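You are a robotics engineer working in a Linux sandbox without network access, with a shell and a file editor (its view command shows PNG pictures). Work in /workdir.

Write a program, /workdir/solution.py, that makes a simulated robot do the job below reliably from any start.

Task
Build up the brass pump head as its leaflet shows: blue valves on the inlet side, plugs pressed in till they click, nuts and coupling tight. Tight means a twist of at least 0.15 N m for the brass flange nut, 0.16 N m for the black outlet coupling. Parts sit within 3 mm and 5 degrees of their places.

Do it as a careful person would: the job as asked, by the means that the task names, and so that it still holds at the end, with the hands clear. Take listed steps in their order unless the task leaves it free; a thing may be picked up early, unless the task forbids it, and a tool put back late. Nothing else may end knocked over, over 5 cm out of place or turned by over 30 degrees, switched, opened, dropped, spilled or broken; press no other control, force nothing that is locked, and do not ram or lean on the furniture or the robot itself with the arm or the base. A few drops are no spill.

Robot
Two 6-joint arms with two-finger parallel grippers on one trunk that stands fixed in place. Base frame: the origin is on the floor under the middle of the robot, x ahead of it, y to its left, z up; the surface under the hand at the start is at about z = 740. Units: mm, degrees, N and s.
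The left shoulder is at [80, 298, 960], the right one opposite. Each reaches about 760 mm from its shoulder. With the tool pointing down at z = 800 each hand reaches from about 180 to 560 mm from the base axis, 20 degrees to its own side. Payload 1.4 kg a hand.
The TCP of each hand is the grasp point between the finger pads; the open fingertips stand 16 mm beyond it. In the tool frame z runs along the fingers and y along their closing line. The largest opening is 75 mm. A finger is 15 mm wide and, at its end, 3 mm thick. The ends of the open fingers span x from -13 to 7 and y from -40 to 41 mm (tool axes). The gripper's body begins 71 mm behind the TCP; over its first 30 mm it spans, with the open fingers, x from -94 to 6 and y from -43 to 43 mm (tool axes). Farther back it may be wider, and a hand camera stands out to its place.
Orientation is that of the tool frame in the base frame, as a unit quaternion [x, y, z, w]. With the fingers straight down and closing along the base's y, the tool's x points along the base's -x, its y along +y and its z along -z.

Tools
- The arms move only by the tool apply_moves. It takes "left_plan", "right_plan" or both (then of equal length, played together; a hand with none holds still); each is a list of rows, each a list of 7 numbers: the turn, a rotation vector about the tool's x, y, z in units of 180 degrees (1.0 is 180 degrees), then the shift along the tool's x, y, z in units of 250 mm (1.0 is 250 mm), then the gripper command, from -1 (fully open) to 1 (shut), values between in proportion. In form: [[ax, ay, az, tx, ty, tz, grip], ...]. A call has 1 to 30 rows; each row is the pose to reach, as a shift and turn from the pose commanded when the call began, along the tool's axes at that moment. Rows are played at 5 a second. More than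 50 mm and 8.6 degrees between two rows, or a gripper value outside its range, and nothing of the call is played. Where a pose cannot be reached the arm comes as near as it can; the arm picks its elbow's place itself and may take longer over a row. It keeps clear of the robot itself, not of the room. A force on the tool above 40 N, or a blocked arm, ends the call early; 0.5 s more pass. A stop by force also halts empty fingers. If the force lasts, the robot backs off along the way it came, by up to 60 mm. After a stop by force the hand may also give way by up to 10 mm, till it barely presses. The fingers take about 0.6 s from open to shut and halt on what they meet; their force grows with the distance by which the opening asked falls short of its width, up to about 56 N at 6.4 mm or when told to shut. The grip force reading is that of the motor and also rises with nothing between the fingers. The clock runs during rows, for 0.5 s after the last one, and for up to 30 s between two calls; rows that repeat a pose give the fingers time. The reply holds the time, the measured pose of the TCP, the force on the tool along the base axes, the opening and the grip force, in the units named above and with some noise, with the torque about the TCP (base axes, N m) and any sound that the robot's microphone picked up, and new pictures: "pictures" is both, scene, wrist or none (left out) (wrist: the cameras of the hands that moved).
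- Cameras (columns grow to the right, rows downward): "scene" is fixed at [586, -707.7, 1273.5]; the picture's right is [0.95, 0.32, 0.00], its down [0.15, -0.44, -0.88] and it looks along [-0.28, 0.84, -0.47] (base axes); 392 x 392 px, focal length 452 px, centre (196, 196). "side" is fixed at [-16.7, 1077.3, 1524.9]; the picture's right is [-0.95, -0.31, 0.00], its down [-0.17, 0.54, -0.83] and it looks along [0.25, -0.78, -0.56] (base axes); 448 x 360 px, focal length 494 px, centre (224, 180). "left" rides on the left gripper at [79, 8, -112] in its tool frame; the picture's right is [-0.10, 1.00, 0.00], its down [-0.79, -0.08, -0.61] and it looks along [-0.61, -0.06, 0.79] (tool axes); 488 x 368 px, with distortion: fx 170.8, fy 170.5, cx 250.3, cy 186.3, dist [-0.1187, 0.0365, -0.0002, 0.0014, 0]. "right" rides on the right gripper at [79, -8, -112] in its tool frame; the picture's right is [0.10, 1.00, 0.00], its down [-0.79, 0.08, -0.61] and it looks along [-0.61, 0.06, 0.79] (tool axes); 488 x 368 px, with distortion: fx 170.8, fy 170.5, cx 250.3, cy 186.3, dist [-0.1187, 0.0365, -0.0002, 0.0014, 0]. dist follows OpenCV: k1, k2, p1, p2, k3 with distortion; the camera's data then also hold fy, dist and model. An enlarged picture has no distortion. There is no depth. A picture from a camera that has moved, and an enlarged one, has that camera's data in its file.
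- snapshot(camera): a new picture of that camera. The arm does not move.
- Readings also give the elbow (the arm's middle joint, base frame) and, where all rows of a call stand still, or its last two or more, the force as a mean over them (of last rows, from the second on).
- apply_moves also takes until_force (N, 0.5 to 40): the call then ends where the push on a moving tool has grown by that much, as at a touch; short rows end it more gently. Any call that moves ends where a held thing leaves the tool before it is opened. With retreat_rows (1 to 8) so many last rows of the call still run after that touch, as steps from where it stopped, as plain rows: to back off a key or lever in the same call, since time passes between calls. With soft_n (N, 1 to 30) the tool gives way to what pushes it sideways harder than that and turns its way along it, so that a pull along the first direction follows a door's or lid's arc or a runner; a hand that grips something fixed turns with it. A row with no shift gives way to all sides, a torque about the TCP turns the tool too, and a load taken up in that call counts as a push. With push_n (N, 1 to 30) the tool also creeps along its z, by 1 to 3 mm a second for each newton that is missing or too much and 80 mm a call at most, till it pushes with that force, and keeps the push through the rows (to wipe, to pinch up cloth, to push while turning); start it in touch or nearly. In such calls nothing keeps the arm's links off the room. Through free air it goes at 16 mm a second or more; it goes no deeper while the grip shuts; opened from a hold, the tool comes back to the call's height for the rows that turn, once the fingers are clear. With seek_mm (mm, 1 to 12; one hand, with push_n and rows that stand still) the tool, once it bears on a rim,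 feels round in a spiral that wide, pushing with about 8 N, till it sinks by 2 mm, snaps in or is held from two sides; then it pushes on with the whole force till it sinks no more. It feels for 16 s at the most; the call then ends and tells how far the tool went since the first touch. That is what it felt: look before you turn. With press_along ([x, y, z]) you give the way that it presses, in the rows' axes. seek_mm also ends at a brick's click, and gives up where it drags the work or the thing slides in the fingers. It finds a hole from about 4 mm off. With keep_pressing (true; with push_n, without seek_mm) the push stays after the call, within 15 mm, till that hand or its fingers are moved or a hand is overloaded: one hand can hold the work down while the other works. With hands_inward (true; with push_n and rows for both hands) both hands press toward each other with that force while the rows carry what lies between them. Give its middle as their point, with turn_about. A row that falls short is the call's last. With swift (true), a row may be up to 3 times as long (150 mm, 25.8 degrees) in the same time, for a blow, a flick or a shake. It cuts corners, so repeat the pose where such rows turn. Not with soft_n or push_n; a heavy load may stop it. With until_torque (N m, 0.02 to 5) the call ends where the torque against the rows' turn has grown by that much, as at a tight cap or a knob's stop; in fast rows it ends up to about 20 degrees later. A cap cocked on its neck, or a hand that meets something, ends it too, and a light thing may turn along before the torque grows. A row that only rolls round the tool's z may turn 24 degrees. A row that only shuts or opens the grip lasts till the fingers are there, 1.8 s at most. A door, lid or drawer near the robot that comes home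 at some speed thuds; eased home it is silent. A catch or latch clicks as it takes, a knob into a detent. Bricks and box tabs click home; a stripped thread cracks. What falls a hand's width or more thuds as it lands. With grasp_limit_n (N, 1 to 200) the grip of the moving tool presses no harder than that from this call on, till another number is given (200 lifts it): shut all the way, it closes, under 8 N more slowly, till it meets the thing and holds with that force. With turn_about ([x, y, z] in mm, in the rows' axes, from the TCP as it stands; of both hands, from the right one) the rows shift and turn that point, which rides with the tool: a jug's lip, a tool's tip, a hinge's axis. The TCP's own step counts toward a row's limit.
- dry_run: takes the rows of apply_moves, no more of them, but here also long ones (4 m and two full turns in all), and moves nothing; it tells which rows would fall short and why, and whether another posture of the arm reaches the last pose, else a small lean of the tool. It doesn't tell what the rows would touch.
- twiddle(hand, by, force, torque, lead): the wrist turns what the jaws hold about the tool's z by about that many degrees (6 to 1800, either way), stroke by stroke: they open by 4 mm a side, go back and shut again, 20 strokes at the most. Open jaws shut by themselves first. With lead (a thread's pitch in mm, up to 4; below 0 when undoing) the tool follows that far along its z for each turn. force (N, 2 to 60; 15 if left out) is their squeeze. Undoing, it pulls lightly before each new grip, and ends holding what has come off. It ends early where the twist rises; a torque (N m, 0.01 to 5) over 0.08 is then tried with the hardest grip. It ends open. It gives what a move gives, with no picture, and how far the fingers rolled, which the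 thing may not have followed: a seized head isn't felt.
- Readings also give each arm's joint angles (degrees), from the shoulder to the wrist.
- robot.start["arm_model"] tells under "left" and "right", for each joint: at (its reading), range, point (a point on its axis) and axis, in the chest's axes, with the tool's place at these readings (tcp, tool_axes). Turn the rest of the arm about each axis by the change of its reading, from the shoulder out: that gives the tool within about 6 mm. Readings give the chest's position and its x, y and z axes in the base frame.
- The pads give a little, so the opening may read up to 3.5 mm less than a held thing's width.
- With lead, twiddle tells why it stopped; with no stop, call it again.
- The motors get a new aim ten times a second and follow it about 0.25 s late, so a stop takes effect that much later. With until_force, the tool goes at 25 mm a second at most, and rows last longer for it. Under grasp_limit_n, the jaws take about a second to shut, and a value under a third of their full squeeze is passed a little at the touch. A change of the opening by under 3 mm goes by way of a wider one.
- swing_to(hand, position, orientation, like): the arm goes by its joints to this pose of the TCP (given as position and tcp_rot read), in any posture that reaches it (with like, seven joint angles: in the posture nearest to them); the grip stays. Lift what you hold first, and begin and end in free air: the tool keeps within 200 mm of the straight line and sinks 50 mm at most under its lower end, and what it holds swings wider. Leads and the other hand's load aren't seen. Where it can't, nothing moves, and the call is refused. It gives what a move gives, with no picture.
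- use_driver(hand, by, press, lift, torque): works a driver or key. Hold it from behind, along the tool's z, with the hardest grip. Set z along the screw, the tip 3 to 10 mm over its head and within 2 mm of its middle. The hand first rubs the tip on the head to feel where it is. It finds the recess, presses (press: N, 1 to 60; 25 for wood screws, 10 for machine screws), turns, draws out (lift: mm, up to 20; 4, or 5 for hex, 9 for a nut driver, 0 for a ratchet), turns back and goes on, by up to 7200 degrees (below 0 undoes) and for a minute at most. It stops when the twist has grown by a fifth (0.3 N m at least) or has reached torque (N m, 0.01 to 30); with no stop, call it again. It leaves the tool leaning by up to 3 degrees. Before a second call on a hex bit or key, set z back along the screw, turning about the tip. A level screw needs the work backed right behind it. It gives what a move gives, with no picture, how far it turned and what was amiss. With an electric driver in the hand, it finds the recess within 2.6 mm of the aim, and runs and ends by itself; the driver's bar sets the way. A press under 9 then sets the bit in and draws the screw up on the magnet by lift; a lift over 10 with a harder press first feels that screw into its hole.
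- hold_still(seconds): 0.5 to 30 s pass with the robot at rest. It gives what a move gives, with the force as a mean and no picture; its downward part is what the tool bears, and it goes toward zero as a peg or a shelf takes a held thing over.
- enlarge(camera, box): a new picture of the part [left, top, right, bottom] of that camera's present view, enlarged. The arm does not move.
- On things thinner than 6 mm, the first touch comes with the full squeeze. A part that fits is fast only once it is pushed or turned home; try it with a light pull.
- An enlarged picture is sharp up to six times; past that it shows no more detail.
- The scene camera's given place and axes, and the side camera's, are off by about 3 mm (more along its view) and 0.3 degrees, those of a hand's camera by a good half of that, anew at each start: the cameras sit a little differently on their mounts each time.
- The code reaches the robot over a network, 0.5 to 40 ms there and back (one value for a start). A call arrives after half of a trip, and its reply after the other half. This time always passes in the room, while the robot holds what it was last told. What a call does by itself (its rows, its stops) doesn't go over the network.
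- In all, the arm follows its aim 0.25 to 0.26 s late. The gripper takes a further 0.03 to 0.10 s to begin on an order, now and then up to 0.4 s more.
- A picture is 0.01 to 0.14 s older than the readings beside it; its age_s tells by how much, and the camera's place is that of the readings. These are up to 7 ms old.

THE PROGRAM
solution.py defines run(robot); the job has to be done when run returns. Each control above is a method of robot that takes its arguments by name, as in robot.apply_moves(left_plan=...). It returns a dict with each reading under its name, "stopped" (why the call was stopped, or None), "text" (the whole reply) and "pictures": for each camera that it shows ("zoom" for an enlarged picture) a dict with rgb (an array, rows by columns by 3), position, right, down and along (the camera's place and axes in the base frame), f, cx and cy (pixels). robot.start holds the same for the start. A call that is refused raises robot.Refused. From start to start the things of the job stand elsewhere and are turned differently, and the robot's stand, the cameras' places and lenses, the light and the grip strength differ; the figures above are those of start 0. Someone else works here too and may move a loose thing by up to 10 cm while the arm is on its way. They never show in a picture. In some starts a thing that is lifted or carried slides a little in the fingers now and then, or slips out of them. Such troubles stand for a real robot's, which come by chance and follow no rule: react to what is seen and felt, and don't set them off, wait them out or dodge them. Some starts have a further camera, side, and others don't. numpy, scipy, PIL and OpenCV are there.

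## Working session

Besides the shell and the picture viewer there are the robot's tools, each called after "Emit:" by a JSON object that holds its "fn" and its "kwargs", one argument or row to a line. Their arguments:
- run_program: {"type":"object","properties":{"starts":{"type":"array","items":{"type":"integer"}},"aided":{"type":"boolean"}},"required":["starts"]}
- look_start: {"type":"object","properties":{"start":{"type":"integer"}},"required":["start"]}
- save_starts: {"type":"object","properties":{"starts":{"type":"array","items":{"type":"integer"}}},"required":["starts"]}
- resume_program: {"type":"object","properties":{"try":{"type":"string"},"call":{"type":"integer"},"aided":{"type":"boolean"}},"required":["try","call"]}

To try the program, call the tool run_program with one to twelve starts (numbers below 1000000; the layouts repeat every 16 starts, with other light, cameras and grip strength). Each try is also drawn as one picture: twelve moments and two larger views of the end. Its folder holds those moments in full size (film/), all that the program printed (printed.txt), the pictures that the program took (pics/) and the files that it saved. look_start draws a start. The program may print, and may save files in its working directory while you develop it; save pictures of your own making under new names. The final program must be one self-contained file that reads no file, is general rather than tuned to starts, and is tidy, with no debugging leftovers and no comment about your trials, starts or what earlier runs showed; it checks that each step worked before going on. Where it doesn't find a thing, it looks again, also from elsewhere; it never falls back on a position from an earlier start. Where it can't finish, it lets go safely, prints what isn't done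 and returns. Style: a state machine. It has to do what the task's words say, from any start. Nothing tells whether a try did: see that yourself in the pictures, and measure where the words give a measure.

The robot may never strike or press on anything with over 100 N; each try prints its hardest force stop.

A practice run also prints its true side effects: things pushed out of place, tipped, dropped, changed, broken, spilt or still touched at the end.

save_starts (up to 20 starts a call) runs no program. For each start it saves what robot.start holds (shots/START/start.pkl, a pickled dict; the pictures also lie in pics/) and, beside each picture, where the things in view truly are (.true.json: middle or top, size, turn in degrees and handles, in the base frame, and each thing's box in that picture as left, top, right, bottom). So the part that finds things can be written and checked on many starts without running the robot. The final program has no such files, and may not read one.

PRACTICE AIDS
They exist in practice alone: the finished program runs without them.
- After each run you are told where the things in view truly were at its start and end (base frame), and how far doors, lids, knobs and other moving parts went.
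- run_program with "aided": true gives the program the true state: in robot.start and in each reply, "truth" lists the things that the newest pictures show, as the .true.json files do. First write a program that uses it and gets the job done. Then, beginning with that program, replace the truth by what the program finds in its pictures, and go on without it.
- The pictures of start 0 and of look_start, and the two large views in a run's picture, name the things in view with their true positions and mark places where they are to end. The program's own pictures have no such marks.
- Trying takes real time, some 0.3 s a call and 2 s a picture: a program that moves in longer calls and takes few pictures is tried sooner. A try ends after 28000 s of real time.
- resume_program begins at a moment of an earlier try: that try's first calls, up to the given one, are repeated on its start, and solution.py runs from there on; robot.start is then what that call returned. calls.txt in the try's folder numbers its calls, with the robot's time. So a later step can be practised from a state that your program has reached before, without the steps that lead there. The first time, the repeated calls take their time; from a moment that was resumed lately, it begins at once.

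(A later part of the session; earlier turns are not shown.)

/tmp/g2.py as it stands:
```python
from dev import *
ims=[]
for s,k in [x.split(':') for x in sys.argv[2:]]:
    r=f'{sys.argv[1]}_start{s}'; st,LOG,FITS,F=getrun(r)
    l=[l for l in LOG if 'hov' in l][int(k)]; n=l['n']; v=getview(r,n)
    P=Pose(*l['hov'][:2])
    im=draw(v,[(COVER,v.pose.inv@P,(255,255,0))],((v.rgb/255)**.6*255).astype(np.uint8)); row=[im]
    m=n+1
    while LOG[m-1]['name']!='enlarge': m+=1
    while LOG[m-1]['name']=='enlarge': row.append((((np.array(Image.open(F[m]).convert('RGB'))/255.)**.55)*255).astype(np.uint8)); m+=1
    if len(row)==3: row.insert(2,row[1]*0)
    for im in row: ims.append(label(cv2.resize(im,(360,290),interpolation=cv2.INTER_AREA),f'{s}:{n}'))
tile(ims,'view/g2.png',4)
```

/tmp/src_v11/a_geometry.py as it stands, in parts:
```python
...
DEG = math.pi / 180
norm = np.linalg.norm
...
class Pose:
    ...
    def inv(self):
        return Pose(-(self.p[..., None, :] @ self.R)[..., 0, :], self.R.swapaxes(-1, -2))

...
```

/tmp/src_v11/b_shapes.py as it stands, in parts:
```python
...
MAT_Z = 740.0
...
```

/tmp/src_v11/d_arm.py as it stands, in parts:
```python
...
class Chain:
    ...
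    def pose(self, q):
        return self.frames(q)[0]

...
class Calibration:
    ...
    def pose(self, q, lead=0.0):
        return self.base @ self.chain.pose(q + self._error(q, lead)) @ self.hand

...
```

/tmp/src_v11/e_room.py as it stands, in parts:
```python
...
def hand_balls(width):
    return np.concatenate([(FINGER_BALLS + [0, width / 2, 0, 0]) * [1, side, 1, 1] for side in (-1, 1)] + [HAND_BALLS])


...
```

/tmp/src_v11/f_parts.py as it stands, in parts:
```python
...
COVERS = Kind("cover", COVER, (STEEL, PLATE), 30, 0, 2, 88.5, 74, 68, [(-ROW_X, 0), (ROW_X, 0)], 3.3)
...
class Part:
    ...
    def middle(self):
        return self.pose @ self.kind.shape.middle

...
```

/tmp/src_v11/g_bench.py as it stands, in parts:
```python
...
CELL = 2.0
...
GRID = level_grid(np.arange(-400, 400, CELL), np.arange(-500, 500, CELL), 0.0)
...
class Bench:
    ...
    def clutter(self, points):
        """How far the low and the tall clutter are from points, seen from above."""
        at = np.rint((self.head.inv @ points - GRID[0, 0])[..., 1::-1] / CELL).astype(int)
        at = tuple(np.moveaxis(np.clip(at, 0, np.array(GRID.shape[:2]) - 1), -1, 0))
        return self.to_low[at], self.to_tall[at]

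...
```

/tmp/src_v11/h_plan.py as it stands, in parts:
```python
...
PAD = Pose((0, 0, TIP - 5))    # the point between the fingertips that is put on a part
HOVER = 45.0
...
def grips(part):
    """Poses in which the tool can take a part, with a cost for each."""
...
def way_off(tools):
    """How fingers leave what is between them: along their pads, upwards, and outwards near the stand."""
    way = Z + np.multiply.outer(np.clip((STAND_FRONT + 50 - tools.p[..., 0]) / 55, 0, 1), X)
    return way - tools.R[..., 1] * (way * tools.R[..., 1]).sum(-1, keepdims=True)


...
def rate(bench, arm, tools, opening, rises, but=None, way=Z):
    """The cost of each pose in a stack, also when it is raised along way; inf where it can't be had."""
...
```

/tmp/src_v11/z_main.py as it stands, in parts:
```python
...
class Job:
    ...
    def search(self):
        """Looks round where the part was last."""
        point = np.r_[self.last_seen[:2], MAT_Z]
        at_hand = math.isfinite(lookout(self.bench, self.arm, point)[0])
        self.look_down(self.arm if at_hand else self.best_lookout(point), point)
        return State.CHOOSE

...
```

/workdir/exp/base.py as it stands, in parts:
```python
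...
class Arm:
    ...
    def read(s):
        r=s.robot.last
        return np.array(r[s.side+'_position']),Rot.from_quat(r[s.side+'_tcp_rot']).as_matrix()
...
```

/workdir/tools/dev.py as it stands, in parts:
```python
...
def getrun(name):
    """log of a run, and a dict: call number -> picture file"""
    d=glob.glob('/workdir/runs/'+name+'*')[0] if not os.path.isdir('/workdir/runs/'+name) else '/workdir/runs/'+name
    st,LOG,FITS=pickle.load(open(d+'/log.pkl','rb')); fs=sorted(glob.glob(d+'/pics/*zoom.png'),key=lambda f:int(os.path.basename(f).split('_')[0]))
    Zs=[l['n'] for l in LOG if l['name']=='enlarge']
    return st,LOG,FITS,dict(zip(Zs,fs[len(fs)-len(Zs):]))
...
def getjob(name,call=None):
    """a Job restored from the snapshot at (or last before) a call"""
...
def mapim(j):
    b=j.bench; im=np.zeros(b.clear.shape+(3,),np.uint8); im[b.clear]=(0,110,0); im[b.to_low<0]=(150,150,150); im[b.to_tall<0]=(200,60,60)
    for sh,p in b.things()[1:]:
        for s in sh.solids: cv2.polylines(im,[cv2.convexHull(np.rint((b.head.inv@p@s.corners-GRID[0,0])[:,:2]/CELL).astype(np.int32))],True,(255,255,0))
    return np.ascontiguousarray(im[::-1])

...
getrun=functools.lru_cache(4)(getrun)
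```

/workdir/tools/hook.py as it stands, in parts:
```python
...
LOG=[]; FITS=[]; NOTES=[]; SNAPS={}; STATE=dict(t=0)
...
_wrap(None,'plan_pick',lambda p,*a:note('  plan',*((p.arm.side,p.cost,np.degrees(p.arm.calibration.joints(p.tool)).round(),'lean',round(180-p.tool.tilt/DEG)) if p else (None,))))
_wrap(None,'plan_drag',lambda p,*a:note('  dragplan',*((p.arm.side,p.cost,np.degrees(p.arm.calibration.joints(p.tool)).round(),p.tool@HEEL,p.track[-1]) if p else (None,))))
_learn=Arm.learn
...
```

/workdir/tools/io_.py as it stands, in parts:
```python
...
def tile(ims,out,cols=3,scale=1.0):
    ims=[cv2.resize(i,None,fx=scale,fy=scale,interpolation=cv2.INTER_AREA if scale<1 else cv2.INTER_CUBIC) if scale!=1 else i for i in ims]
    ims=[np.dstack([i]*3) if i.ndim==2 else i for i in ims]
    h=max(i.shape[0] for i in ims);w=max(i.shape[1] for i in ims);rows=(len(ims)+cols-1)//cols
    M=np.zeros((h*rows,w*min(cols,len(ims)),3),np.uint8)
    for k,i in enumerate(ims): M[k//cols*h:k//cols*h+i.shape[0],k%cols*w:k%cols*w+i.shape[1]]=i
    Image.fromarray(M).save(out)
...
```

View /workdir/view/g2.png

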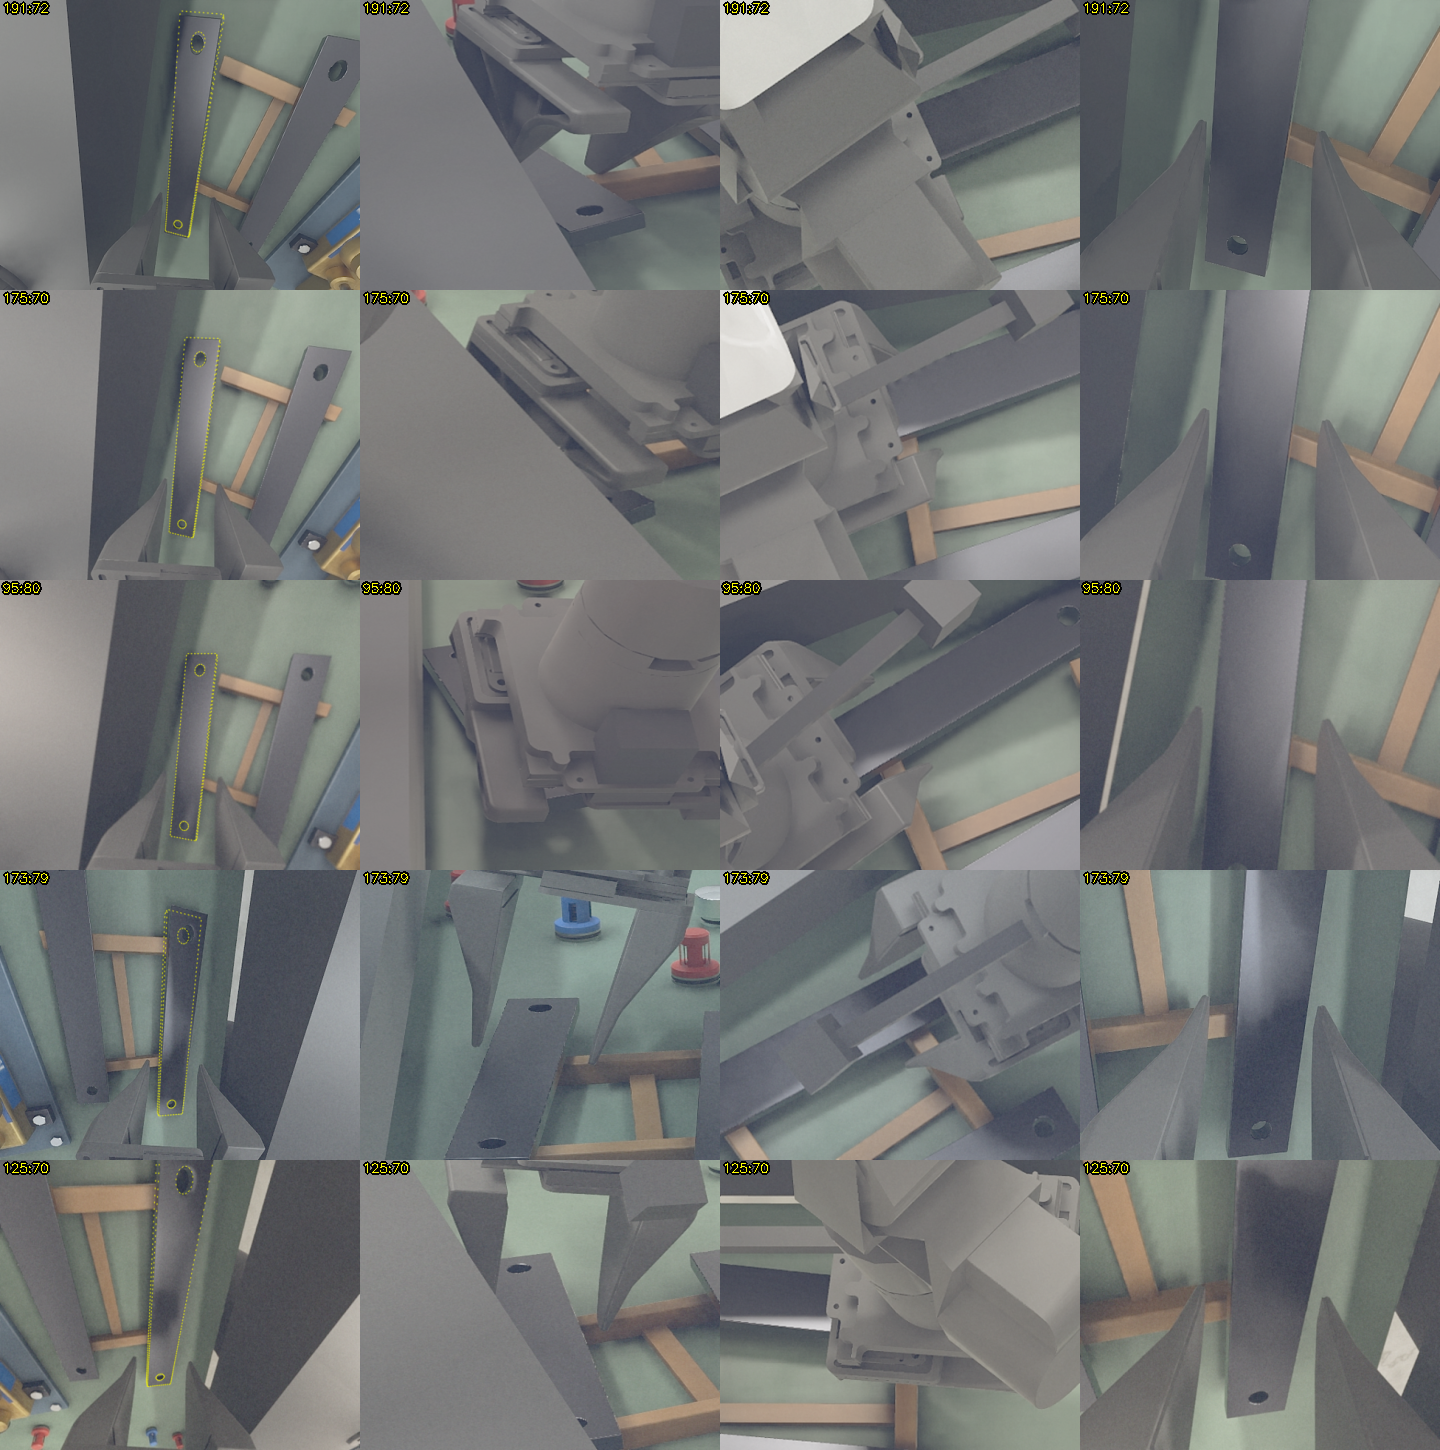

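```bash
cd /workdir && cat > /tmp/g3.py <<'E'
from dev import *
import re,collections
D=collections.defaultdict(list)
for d in sorted(glob.glob('runs/02[2-9]*/notes.txt')):
    L=open(d).read().split('\n'); kind=None
    for i,l in enumerate(L):
        m=re.search(r'CHOOSE (\D+) \(',l)
        if m: kind=m[1]
        m=re.search(r'  down \[(.*?)\]',l)
        if m: D[kind,any('MISHAP' in x for x in L[i+1:i+3])].append(list(map(float,m[1].split())))
for k,v in D.items():
    v=np.array(v); print(k,len(v),'z',np.sort(v[:,2])[[0,len(v)//2]],np.sort(v[:,2])[-4:],'xy',np.sort(norm(v[:,:2],axis=1))[-3:])
ims=[]
for s in (191,173,125,185):
    r=f'036_start{s}'; st,LOG,FITS,F=getrun(r); l=[l for l in LOG if 'hov' in l][0]; j=getjob(r,l['n']); b=j.bench
    part=min((p for p in b.parts if p.kind is COVERS),key=lambda p:p.middle[0])
    tools,own=grips(part); print('==',s,part.middle,part.pose.tilt/DEG)
    for a in j.arms:
        c=own+rate(b,a,tools,43,(0,15,HOVER),part,way_off(tools))
        for k in np.argsort(c)[:7]:
            if np.isfinite(c[k]):
                hb=hand_balls(43); pts=tools[k]@hb[:,:3]; low=b.clutter(pts)[0]; sel=pts[:,2]-hb[:,3]<MAT_Z+13
                print(a.side,round(c[k],1),round(own[k],1),(part.pose.inv@(tools[k]@PAD.p)).round(),tools[k].R[:,2],'gap',(low-hb[:,3])[sel].min() if sel.any() else None)
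    im=mapim(j); c=np.rint((b.head.inv@part.middle-GRID[0,0])[:2]/CELL).astype(int); y=len(im)-c[1]
    ims.append(cv2.resize(im[y-60:y+60,c[0]-60:c[0]+60],None,fx=3,fy=3,interpolation=0))
tile(ims,'view/g3.png',4)
E
./py /tmp/g3.py
```

```text
('blue valve', False) 72 z [-1.56  0.81] [1.71 1.71 1.78 2.04] xy [2.88 3.25 3.58]
('red valve', False) 72 z [-1.82  0.69] [1.93 2.05 2.08 2.35] xy [3.27 3.75 4.02]
('plug', False) 152 z [-2.74  0.75] [2.17 2.17 2.25 2.86] xy [3.14 3.42 4.15]
('cover', False) 49 z [-0.54  0.78] [ 1.97  2.69  5.55 11.62] xy [3.19 3.23 3.84]
('nut', False) 137 z [-4.02  0.73] [3.61 3.64 4.1  5.38] xy [3.6  3.74 4.81]
('jetter', False) 27 z [-0.96  0.84] [1.62 1.67 1.88 2.  ] xy [2.69 2.81 4.38]
('coupling', False) 22 z [-0.34  1.1 ] [1.67 1.68 2.03 2.26] xy [2.83 3.17 3.18]
('blue valve', True) 1 z [0.72 0.72] [0.72] xy [1.62]
('nut', True) 4 z [-0.49  8.84] [-0.49  0.18  8.84  9.43] xy [0.84 5.77 6.05]
('plug', True) 1 z [32.35 32.35] [32.35] xy [13.18]
('red valve', True) 1 z [0.52 0.52] [0.52] xy [1.9]
('cover', True) 2 z [8.86 9.36] [8.86 9.36] xy [3.11 3.78]
== 191 [ 195.74 -156.53  751.8 ] 5.411148104310229
left 10.8 8.5 [  1. -22.   6.] [-0.24 -0.4  -0.88] gap -5.8
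left 11.3 8.9 [  1. -22.   7.] [-0.19 -0.55 -0.81] gap -5.8
left 12.2 8.2 [  1. -22.   5.] [-0.29 -0.24 -0.93] gap -6.693799781799316
right 5.8 3.6 [ -0. -22.   3.] [-0.27  0.16 -0.95] gap -6.7
right 5.9 3.5 [ -0. -22.   2.] [-0.24 -0.05 -0.97] gap -6.3
right 6.3 4.0 [  0. -22.   4.] [-0.3   0.35 -0.89] gap -6.7
right 7.5 5.0 [  0. -22.   5.] [-0.31  0.59 -0.74] gap -6.7
right 10.3 8.1 [  0. -22.   4.] [-0.33 -0.07 -0.94] gap -8.7
right 10.4 8.2 [  1. -22.   6.] [-0.37  0.14 -0.92] gap -8.7
right 10.6 8.2 [  1. -22.   5.] [-0.29 -0.24 -0.93] gap -6.693799781799316
== 173 [ 204.85 -110.15  752.41] 4.477003695967467
left 5.8 3.6 [-0. -0.  5.] [-0.26 -0.31 -0.91] gap 13.3
left 6.1 3.9 [  0. -22.   4.] [-0.26 -0.31 -0.91] gap -4.3
left 6.3 4.1 [-1. -0.  6.] [-0.26 -0.47 -0.84] gap 13.3
left 6.6 4.3 [ -0. -22.   5.] [-0.26 -0.47 -0.84] gap -6.7
left 7.0 4.7 [-1. -0.  7.] [-0.26 -0.62 -0.74] gap 13.3
left 7.3 5.0 [ -0. -22.   5.] [-0.26 -0.62 -0.74] gap -6.7
left 9.5 7.3 [-1. 22.  8.] [-0.26 -0.47 -0.84] gap 15.3
right 5.7 3.6 [  0. -22.   3.] [-0.26 -0.18 -0.95] gap -6.7
right 6.1 4.0 [ -0. -22.   4.] [-0.26 -0.38 -0.89] gap -5.499999952316284
right 9.9 7.9 [ -0. -22.   4.] [-0.34  0.04 -0.94] gap -6.7
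right 10.0 8.0 [ -1. -22.   5.] [-0.36 -0.17 -0.92] gap -6.7
right 10.1 8.0 [ -0. -22.   5.] [-0.32  0.21 -0.93] gap -6.3
right 10.4 8.2 [ -1. -22.   6.] [-0.28  0.38 -0.88] gap -4.3
right 10.6 8.4 [ -1. -22.   6.] [-0.36 -0.37 -0.86] gap -5.499999952316284
== 125 [ 201.27 -107.73  755.59] 0.29733759162053475
left 4.9 2.4 [ 0. -0.  2.] [-0.26 -0.31 -0.91] gap 16.487599563598632
left 5.2 2.8 [ 0. -0.  3.] [-0.26 -0.47 -0.84] gap 13.693798828125
left 5.2 2.1 [ 1. -0.  2.] [-0.26 -0.15 -0.96] gap 16.487599563598632
left 5.9 3.5 [ 0. -0.  4.] [-0.26 -0.62 -0.74] gap 11.693799781799317
left 6.1 3.6 [  1. -22.   2.] [-0.26 -0.15 -0.96] gap -5.099999952316284
left 6.1 3.8 [  0. -22.   2.] [-0.26 -0.31 -0.91] gap -4.3
left 6.6 4.3 [  0. -22.   3.] [-0.26 -0.47 -0.84] gap -6.7
right 5.6 3.5 [  1. -22.   1.] [-0.24  0.03 -0.97] gap -5.099999952316284
right 5.7 3.6 [  1. -22.   2.] [-0.26 -0.18 -0.95] gap -6.7
right 5.7 3.6 [  1. -22.   2.] [-0.22  0.2  -0.96] gap -5.099999952316284
right 6.2 4.0 [  0. -22.   3.] [-0.27 -0.38 -0.89] gap -5.499999952316284
right 6.8 4.8 [ 0. -0.  3.] [-0.34  0.04 -0.94] gap 3.3
right 6.9 4.9 [-0.  0.  4.] [-0.36 -0.17 -0.92] gap 1.2999999999999998
right 6.9 4.9 [ 0. -0.  4.] [-0.32  0.21 -0.93] gap 9.7
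== 185 [208.16 -82.18 751.96] 5.109348159740767
left 6.2 4.1 [0. 0. 5.] [-0.23 -0.19 -0.96] gap 36.093798828125
left 6.3 4.1 [-0. -0.  4.] [-0.24 -0.02 -0.97] gap 36.093798828125
left 9.6 7.5 [  1. -22.   7.] [-0.23 -0.19 -0.96] gap 58.48759765625
left 9.9 7.8 [  1. -22.   8.] [-0.2  -0.36 -0.91] gap 56.481396484375
left 9.9 7.4 [  0. -22.   6.] [-0.24 -0.02 -0.97] gap 58.481396484375
left 10.3 8.2 [  1. -22.   8.] [-0.18 -0.51 -0.84] gap 54.08759765625
left 10.7 8.5 [ 0. 22.  4.] [-0.34 -0.02 -0.94] gap 13.693798828125
right 5.8 3.7 [-0. 22.  3.] [-0.25  0.16 -0.96] gap 5.7
right 6.1 4.0 [ 0. 22.  4.] [-0.25  0.33 -0.91] gap 10.2
right 6.2 4.1 [0. 0. 5.] [-0.25  0.16 -0.96] gap 28.093798828125
right 6.5 4.4 [1. 0. 6.] [-0.25  0.33 -0.91] gap 32.593798828125
right 6.7 4.5 [ 0. 22.  5.] [-0.24  0.49 -0.84] gap 10.2
right 6.8 4.1 [  0. -22.   6.] [-0.14  0.64 -0.76] gap 56.893798828125
right 7.1 4.9 [1. 0. 7.] [-0.24  0.49 -0.84] gap 32.593798828125
```

View /workdir/view/g3.png

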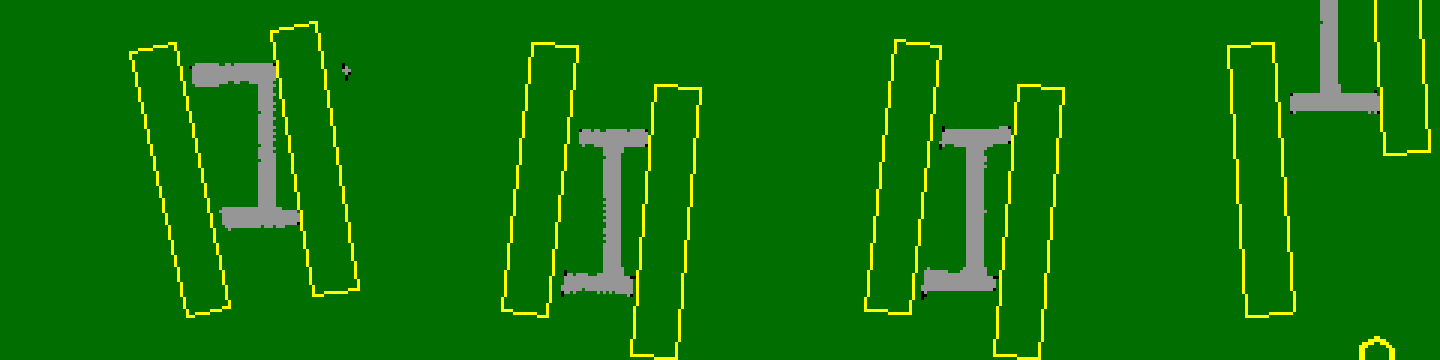

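```bash
cd /workdir && cat > /tmp/g4.py <<'E'
from dev import *
import re
for d in sorted(glob.glob(f'runs/{sys.argv[1]}_*')):
    r=d[5:]; st,LOG,FITS,F=getrun(r); L=open(d+'/notes.txt').read().split('\n')
    def tr(n,step,near):
        while 0<n<=len(LOG):
            T=[t for t in LOG[n-1]['rep'].get('truth') or [] if 'cover' in t.get('name',str(t))]
            T=[t for t in T if t['middle'][0]<262]
            if T: t=min(T,key=lambda t:t['middle'][0]); return np.r_[t['middle'],[v for k,v in t.items() if 'turn' in k][0]].round()
            n+=step
    for i,l in enumerate(L):
        if l.endswith('] DRAG'):
            n=int(l[1:].split()[0]); e=next((int(x[1:].split()[0]) for x in L[i:] if x.endswith(('SEARCH','RECOVER'))),len(LOG))
            pl=[x for x in L[:i] if 'dragplan' in x][-1].split('dragplan')[1]; idn=[x for x in L[:i] if 'identify cover' in x][-1].split('cover')[1]
            trims=[x for x in L[i:] if 'trim' in x and int(x[1:].split()[0])<=e]
            pl=re.sub(r'(\d)\.\d*',r'\1',pl)
            print(r[9:],n,'id',idn.replace('heading','h').replace('tilt','t'),'|',pl,'| trims',len(trims),'|',tr(n+2,-1,0),'->',tr(e+2,1,0))
E
./py /tmp/g4.py 036 | sed 's/  */ /g; s/\. / /g; s/\.\]/]/g'; ./py /tmp/g2.py 036 191:1 191:2 125:2 92:0
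```

```text
Traceback (most recent call last):
  File "/tmp/g4.py", line 17, in <module>
    print(r[9:],n,'id',idn.replace('heading','h').replace('tilt','t'),'|',pl,'| trims',len(trims),'|',tr(n+2,-1,0),'->',tr(e+2,1,0))
                                                                                                      ~~^^^^^^^^^^
  File "/tmp/g4.py", line 8, in tr
    T=[t for t in T if t['middle'][0]<262]
                       ~^^^^^^^^^^
KeyError: 'middle'
```

View /workdir/view/g2.png

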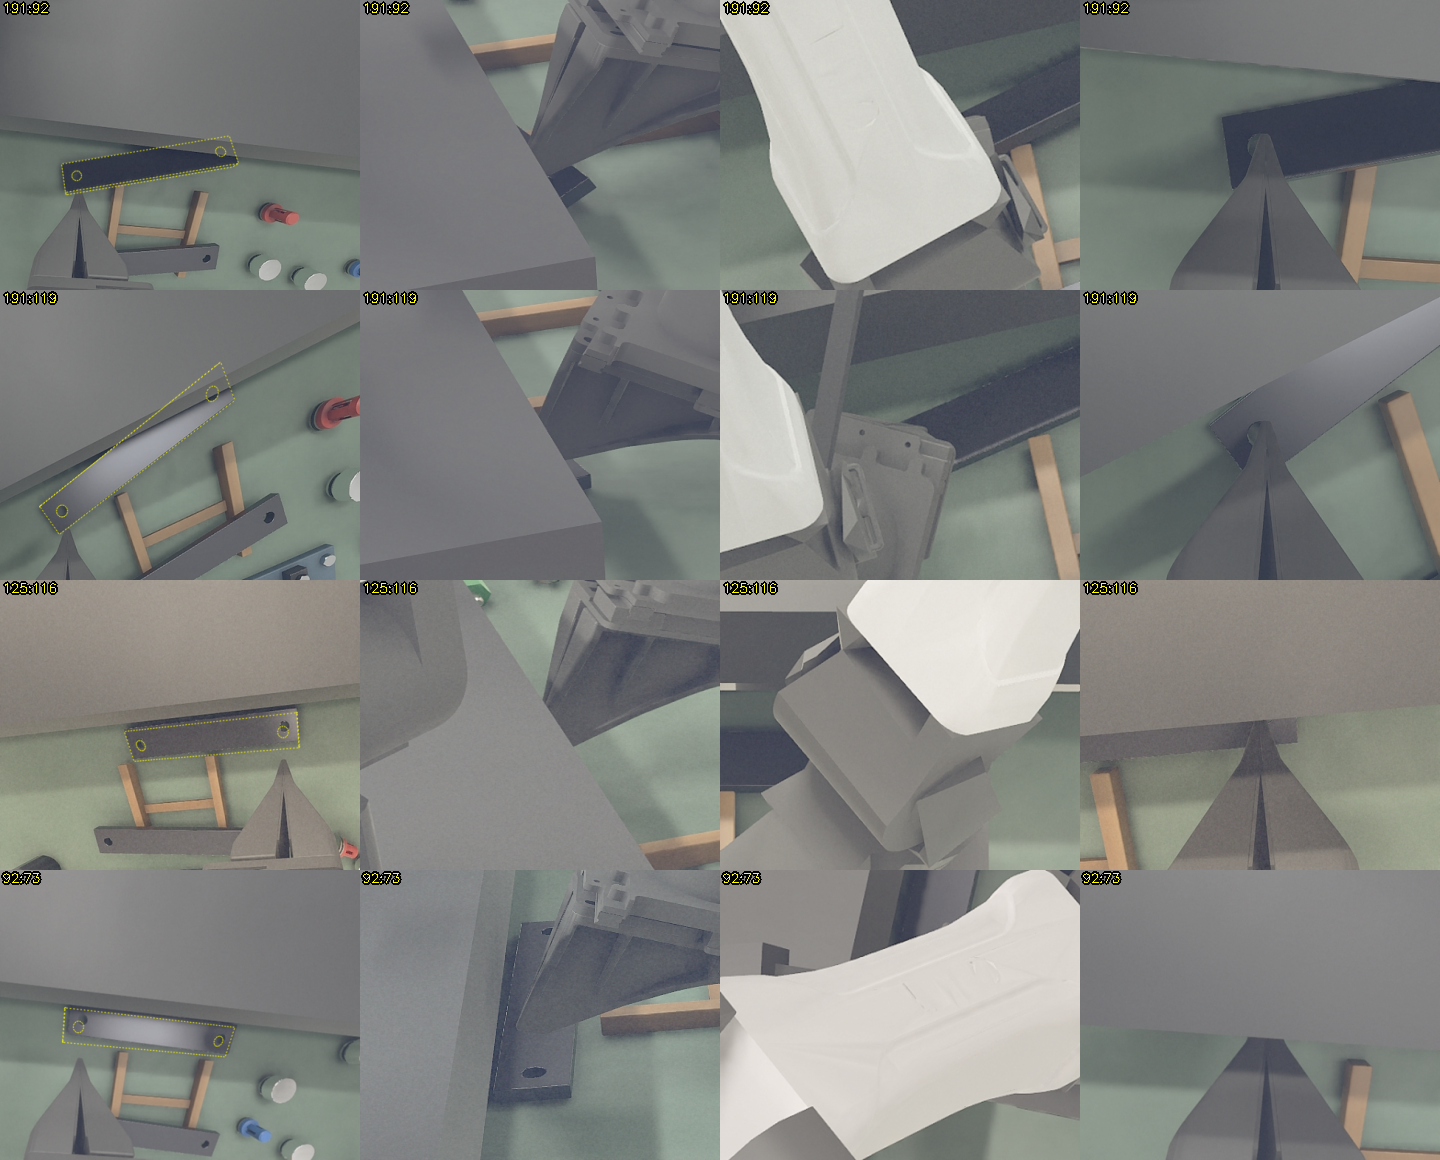

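```bash
cd /workdir && ls && wc -l src/*.py && diff -r src /tmp/src_v11 && echo same && cat src/h_plan.py
```

```text
__pycache__
exp
pics
py
runs
shots
solution.py
src
start0
tools
view
   123 src/a_geometry.py
   195 src/b_shapes.py
   245 src/c_vision.py
   304 src/d_arm.py
    42 src/e_room.py
   112 src/f_parts.py
   180 src/g_bench.py
   300 src/h_plan.py
    98 src/i_skills.py
   562 src/z_main.py
  2161 total
same
# ----------------------------------------------------------------------------------------------
# Planning: poses of the tool are tried by the hundred, and rated for reach and room
# ----------------------------------------------------------------------------------------------

PAD = Pose((0, 0, TIP - 5))    # the point between the fingertips that is put on a part
HOVER = 45.0
LEANS = np.array([-36, -24, -12, 0, 10, 20, 30, 40, 50]) * DEG
FLATTEST = 54 * DEG    # the lean at which the hand's camera just clears the mat
HEEL = np.array([-7, 0, TIP])    # the back corner of the fingertips
ARCHES = [size * DEG * np.array(arch) for size in (0, 3, 6, 10, 15, 20, 27, 35)
          for arch in ((0, -1, 0, 1, 0, 0), (0, -0.6, -0.8, 1.1, 0, 0), (0, 0.2, -1.5, 0.8, 0, 0))][2:]


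def tool_turn(heading, lean, side=0.0):
    """The fingers point down, but for a lean towards the heading and one across it."""
    return spin(Z, heading) @ spin(X, side + 0 * lean) @ spin(Y, math.pi - lean)


def dip(lean):
    """How far the fingertips reach below the pad's point."""
    return 7 * abs(np.sin(lean)) + 5 * np.cos(lean)


def upright_grip(kind, heading, lean):
    """The tool's pose on an upright part, counted from the middle of its base."""
    return Pose(np.multiply.outer(kind.tip + dip(lean), Z)) @ tool_turn(heading, lean) @ PAD.inv


def grips(part):
    """Poses in which the tool can take a part, with a cost for each."""
    kind = part.kind
    if kind is COVERS:
        heading, lean, side, along = combinations(part.heading + np.array([-90, 90]) * DEG, LEANS[1:-1],
                                                  np.array([0, -7, 7, -14, 14, -20, 20]) * DEG, (0, -22, 22))
        turned, pads = tool_turn(heading, lean, side), part.pose @ (kind.shape.middle + np.outer(along, Y))
        closing = turned.R[:, :, 1]
        askew = np.arcsin(abs(closing @ part.pose.up))
        sunk = np.minimum(pads[:, 2] - MAT_Z - 0.8 - dip(lean) - 25 * abs(np.sin(side)), 5)
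        bite = dip(lean) + 4 + sunk - 15 * np.sin(askew)
        cost = 3 * lean ** 2 + 8 * askew + abs(along) / 15 + np.maximum(7 - bite, 0)
        tools = Pose(pads - sunk[:, None] * (Z - closing * closing[:, 2:])) @ turned @ PAD.inv
        return tools, np.where((bite > 2.5) & (askew < 24 * DEG), cost, np.inf)
    sides = 2 if part.lying else kind.sides
    heading, lean = combinations(part.heading * (sides != ROUND) + np.arange(sides) * 2 * math.pi / sides,
                                 np.r_[LEANS, FLATTEST])
    if part.lying:
        point = part.pose @ (Z * min(kind.tip + 7, kind.shape.height - 4))
        height = np.maximum(point[2], MAT_Z + 2 + dip(lean))
    else:
        point, tip = part.middle, kind.tip if part.upright else max(3, kind.shape.height - 17)
        height = point[2] - kind.shape.middle[2] + dip(lean) + tip
    tools = Pose(point * (X + Y) + np.outer(height, Z)) @ tool_turn(heading, lean) @ PAD.inv
    return tools, abs(lean) + 4 * (lean == FLATTEST)


def slides(kind, held):
    """Where a part may have got to between the fingers: guesses, each with its covariance."""
    if kind is not COVERS:
        by_nipple = [held @ Pose((kind.tip + 10 - kind.shape.height) * Z)] * (kind is COUPLINGS)
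        return [(guess, spread_about(guess, PAD, [3, 0.6, 3], [0.7, 6, 0.7])) for guess in [held] + by_nipple]
    pivot = Pose(held @ kind.shape.middle, held.R)
    guesses = [pivot @ spin(axis, angle * DEG) @ pivot.inv @ held
               for axis, angle in ((X, 0), (X, -12), (X, 12), (Y, -24), (Y, 24))]
    return [(guess, spread_about(guess, pivot, [0.8, 4, 4], [4, 4, 1.2])) for guess in guesses]


def way_off(tools):
    """How fingers leave what is between them: along their pads, upwards, and outwards near the stand."""
    way = Z + np.multiply.outer(np.clip((STAND_FRONT + 50 - tools.p[..., 0]) / 55, 0, 1), X)
    return way - tools.R[..., 1] * (way * tools.R[..., 1]).sum(-1, keepdims=True)


def posture_cost(q):
    """Grows towards the ends of the joints' ranges, and above all as the arm comes straight."""
    cost = (2 * np.exp(-slack(q).clip(0) / (6 * DEG)) + 3 * np.exp((35 * DEG - q[..., ELBOW]) / (12 * DEG))
            + q[..., SIDE] ** 2)
    return np.where((slack(q) > 2.5 * DEG) & (q[..., ELBOW] > 33 * DEG), cost, np.inf)


def rate(bench, arm, tools, opening, rises, but=None, way=Z):
    """The cost of each pose in a stack, also when it is raised along way; inf where it can't be had."""
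    q = np.array([arm.calibration.joints(tools.shifted(rise * way)) for rise in rises])
    cost = posture_cost(q).max(0)
    for level in q:
        k = np.flatnonzero(np.isfinite(cost))
        if len(k):
            centres, radii = arm_balls(arm, level[k], opening)
            known, clutter, mat = bench.gaps(centres, radii, but)
            clutter += 12 * (but is not None and but.kind is COVERS)    # its rack may be touched
            nearest = np.minimum(np.minimum(known, clutter).clip(-5), np.where(radii > 4, mat, FAR).clip(0))
            cost[k] += (np.sqrt(radii) * np.exp(-nearest / (2 + radii / 8))).sum(1) / 3
            cost[k[(np.minimum(known, mat) < 0.3 + radii / 8).any(1) | ~allowed(arm, level[k], opening)]] = np.inf
    return cost


def best_landing(bench, arm, kind, tools, rise, extra=0.0):
    """Of these poses for letting go of a part, the best and its cost."""
    cost = rate(bench, arm, tools, kind.width + 10, (0, rise / 2, rise)) + extra
    cost += 0.2 * abs(arm.calibration.joints(tools)[:, ROLL]) + 0.5 * (math.pi - tools.tilt)
    return tools[cost.argmin()], cost.min()


def best_seating(bench, arm, kind, held, place):
    """The tool's best pose with a held part at its seat, and the cost."""
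    sides = 2 if kind is COVERS else ROUND
    tools = bench.seat(kind, place) @ spin(Z, np.arange(sides) * 2 * math.pi / sides) @ held.inv
    deepest = kind.seat - 1.5 if kind is PLUGS else kind.entered
    tool, cost = best_landing(bench, arm, kind, tools.shifted((deepest - kind.seat) * Z), kind.rim - deepest + 35)
    return tool.shifted((kind.seat - deepest) * Z), cost


def best_set_down(bench, arm, kind, held):
    """The tool's best pose for standing a held part on the mat, or else for laying it there, and the cost."""
    spots = bench.free_spots(kind.widest / 2 + 28)
    if not len(spots):
        return None, math.inf
    handy = abs(norm((spots - arm.chain.foot)[:, :2], axis=1) - 360) + 0.4 * norm(spots - bench.head.p, axis=1)
    spot, heading, tilt, off = combinations(np.argsort(handy)[:40 if kind is COVERS else 12:2],
                                            np.arange(0, 360, 30) * DEG,
                                            np.array([0] if kind is COVERS else [0, -90, 90]) * DEG,
                                            [0] if kind is COVERS else np.linspace(-0.44, 0.44, 5))
    turned = tool_turn(heading, math.atan2(-held.up[0], -held.up[2]) + tilt + off * kind.toppling)
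    fingertips = np.concatenate(gripper_pieces(kind.width)[:2]) + 2 * Z
    lowest = (turned @ np.r_[held @ kind.shape.corners, fingertips])[..., 2].min(1)
    tools = turned.shifted(spots[spot] - (turned @ held @ kind.shape.middle) * (X + Y) - np.outer(lowest, Z))
    top_outwards = ((turned @ held).up * unit(spots[spot] - arm.chain.foot)).sum(1)
    roomy = bench.room(tools @ kind.load(held)[:, :3]).min(1) > kind.widest / 2 + 10
    return best_landing(bench, arm, kind, tools, HOVER,
                        np.where(roomy, 7 * abs(off) + (tilt != 0) * (40 + 3 * top_outwards), np.inf))


@dataclass
class Plan:
    arm: Arm
    part: Part
    tool: Pose
    opening: float
    cost: float
    track: np.ndarray = None    # where a dragged part is led, counted from where it is met

    @property
    def hover(self):
        return self.tool.shifted(HOVER * way_off(self.tool))


def plan_pick(bench, arms, part, onward, spurned):
    """The best way to take a part, or None.

    onward(arm, held) is the cost of what follows; poses like the spurned ones are avoided.
    """
    opening, plans = max(part.kind.width, part.kind.widest - 4) + 13, []
    tools, own_cost = grips(part)
    for tool in spurned:
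        own_cost = own_cost + 5 * (norm(tools.twist_to(tool) * np.repeat([1, 1 / DEG], 3), axis=1) < 18)
    for arm in arms:
        cost = own_cost + rate(bench, arm, tools, opening, (0, 15, HOVER), part, way_off(tools))
        cost += 0.5 * np.sqrt(abs(arm.calibration.joints(tools.shifted(HOVER * Z)) - arm.q).max(1))
        tried = set()
        for k in np.argsort(cost)[:np.isfinite(cost).sum()]:
            held = tools[k].inv @ part.pose
            hold = tuple(np.round(held.up, 1))
            if hold not in tried and len(tried) < 50 and all(cost[k] + 2 < plan.cost for plan in plans):
                tried.add(hold)
                plans.append(Plan(arm, part, tools[k], opening, cost[k] + onward(arm, held)))
    return cheapest(plans)


def cheapest(plans):
    return min((plan for plan in plans if math.isfinite(plan.cost)), key=lambda plan: plan.cost, default=None)


def trail(track, axis):
    """Points along a cover, for each point of a track along which it is dragged by one hole."""
    tail, points = track[0] - 112 * axis, []
    for hole in track:
        axis = unit(hole - tail)
        tail = hole - 112 * axis
        points.append(hole - np.outer(np.linspace(0, 2 * STUD_Y, 9), axis))
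    return np.array(points)


def plan_drag(bench, arms, part):
    """How a fingertip in one of its holes can drag a cover to where it can be taken; or None."""
    share, plans = np.linspace(0, 1, 13), []
    for end, ahead, aside in zip(*combinations((-1, 1), (70, 120, 170), (-75, -40, 0, 40, 75))):
        axis, hole = unit(end * part.pose.R[:, 1] * (X + Y)), part.pose @ (0, end * STUD_Y, 8)
        track = np.outer(share, ahead * axis) + np.outer(share ** 3, aside * np.cross(Z, axis))
        swept = trail(hole + track, axis)
        tight = (bench.room(swept, part) - 16).clip(-20, 0)
        before, after = np.maximum(STAND_FRONT + 58 - swept[[0, -1], 4, 0], 0)
        cost = ahead / 100 - tight.mean() * 4 - tight[-1].sum() / 3 + after / 3 + 20 * (after > before)
        for arm, heading in zip(*combinations(arms, np.array([-90, -30, 0, 30, 90]) * DEG)) if cost < 45 else ():
            tool = Pose(hole) @ tool_turn(heading, -22 * DEG) @ Pose(-HEEL)
            reach = rate(bench, arm, tool.shifted(track), 0, (0, HOVER), part, way_off(tool)).max()
            plans.append(Plan(arm, part, tool, 0, cost + reach / 2 + heading ** 2, track))
    return cheapest(plans)


def plan_rake(bench, arms, part):
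    """How the fingers, laid aslant over a part that is too far off, can rake it nearer; or None."""
    top, plans = np.r_[part.middle[:2], (part.pose @ part.kind.shape.corners)[:, 2].max()], []
    swing, slant, roll, beyond = combinations(np.arange(-36, 37, 6) * DEG, np.arange(48, 73, 4) * DEG,
                                              np.outer((-1, 1), (50, 58, 66, 74, 82, 100)).ravel() * DEG, (-3, 1, 5, 9))
    corner = Pose(np.c_[7 * np.sign(np.cos(roll)), -3 * np.sign(roll), TIP + 0 * roll])
    for arm in arms:
        outward = math.atan2(*(top - arm.chain.foot)[1::-1])
        tools = (Pose(top + np.outer(beyond, spin(Z, outward) @ X))
                 @ tool_turn(outward + swing, slant) @ spin(Z, roll) @ corner.inv)
        own_cost = rate(bench, arm, tools, 0, (0, HOVER), part, way_off(tools)) + 2 * abs(swing) - 3 * beyond
        best = np.argsort(own_cost)[:60]
        for askew, length in zip(*combinations(np.array([-30, -15, 0, 15, 30]) * DEG, (25, 50, 75))):
            way, along = spin(Z, outward + askew) @ -X, np.linspace(0, length, 7)
            tight = (bench.room(top + np.outer(along, way), part) - part.kind.widest / 2 - 8).clip(-20, 0)
            level, slipped = (rate(bench, arm, tools[best].shifted(-drop * Z), 0, along[::2], part, way)
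                              for drop in (0, 8))
            taking = rate(bench, arm, grips(part)[0], part.kind.widest + 9, (length - 14, length), part, way).min()
            cost = (own_cost[best] + level + np.minimum(slipped, 12) + min(taking, 12)
                    + 4 * abs(askew) - length / 10 - tight.sum())
            plans.append(Plan(arm, part, tools[best[cost.argmin()]], 0, cost.min(), np.outer(along, way)))
    return cheapest(plans)


@dataclass
class Strokes:
    """How a part is screwed on: with this lean, from the first heading clockwise to the last."""
    arm: Arm
    kind: Kind
    lean: float
    first: float
    last: float
    cost: float

    def heading(self, tool):
        middle = (self.first + self.last) / 2
        return middle + wrap(math.atan2(-tool.R[0, 1], tool.R[1, 1]) - middle)

    def start(self, part):
        """The heading near the first at which the pads meet the part's flats."""
        return self.first + 8 * DEG - (self.first + 8 * DEG - part.yaw) % (2 * math.pi / self.kind.sides)

    def tool(self, part, heading):
        return upright_grip(self.kind, heading, self.lean).shifted(part.p + 1.1 * Z)


def plan_strokes(bench, arms, kind, place):
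    """The best strokes on a part at its place, or None."""
    base, thread, plans = bench.seat(kind, place).p, kind.entered - kind.seat, []
    for arm in arms:
        headings = math.atan2(*(base - arm.chain.foot)[1::-1]) + np.arange(130, -131, -5) * DEG
        for lean in LEANS[LEANS >= 0]:
            tools = upright_grip(kind, headings, lean).shifted(base)
            cost = rate(bench, arm, tools, kind.widest + 9, (0, thread, thread + 31))
            for length in (6, 12, 18, 24, 36) if kind.sides == ROUND else (12, 24, 36):
                spans = np.lib.stride_tricks.sliding_window_view(cost, length + 1).mean(1)
                k = spans.argmin()
                plans.append(Strokes(arm, kind, lean, headings[k], headings[k + length],
                                     spans[k] + 2 * lean + 40 / length + 0.3 * arm.resting))
    return cheapest(plans)


def vantages(bench, arm, kind, place):
    """Poses of the tool from which its camera looks aslant at a place, the handiest first."""
    heading, lean = combinations(np.arange(0, 360, 45) * DEG, np.array([0, 20, 40]) * DEG)
    above = bench.seat(kind, place).p + (kind.rim - kind.seat + 32) * Z
    tools = upright_grip(kind, heading + lean, lean).shifted(above)
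    cost = rate(bench, arm, tools, arm.width, (0,)) + 2 * abs(arm.calibration.joints(tools) - arm.q).max(1)
    return [tools[k] for k in np.argsort(cost)[:3] if math.isfinite(cost[k])]


def lookout(bench, arm, point):
    """The cost and the posture of looking down on a point of the mat from well above all things."""
    heading, lean, out = combinations(np.arange(-90, 91, 15) * DEG, np.arange(-10, 51, 10) * DEG, (0, 40, 80))
    outward = math.atan2(*(point - arm.chain.foot)[1::-1])
    tools = (Pose(point + np.outer(out, X)) @ tool_turn(outward + heading, lean)
             @ Pose(np.outer(-215 / np.cos(lean), Z) - 20 * X))
    behind = point - 35 * X
    cost = (rate(bench, arm, tools, OPEN, (0,)) / 4 + abs(lean) + 0.2 * abs(heading) + out / 100
            + 2 * np.isfinite(STAND.cast(behind, unit(tools @ arm.mount.p - behind))[0]))
    return cost.min() + norm(point - arm.chain.foot) / 2000, arm.calibration.joints(tools[cost.argmin()])


def travel(bench, arm, goal, load, others):
    """Goes to a posture over the lowest arch that keeps clear of all on the bench and of these other parts."""
    share = np.linspace(0, 1, 41)[:, None]
    direct = arm.q + (goal - arm.q) * share ** 2 * (3 - 2 * share)
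    best, least = None, -6.0
    for arch in ARCHES:
        path = np.clip(direct + arch * np.sin(math.pi * share).clip(0) ** 0.7, LOWEST + 2 * DEG, HIGHEST - 2 * DEG)
        centres, radii = arm_balls(arm, path, max(arm.width, arm.opening), load)
        gaps = np.min([*bench.gaps(centres, radii),
                       *(part.kind.shape.gaps(part.pose.inv @ centres, radii) for part in others)], 0)
        spare = (gaps - np.minimum(np.minimum(gaps[0] + 80 * share, gaps[-1] + 80 - 80 * share) - 4, 16)).min()
        spare -= 4 * (not allowed(arm, path[3:-3], max(arm.width, arm.opening)).all())
        if spare > least:
            best, least = path, spare
        if spare >= 0:
            break
    if best is None:
        raise Mishap(f"the {arm.side} arm finds no clear way")
    arm.follow(best, rest=1)
```

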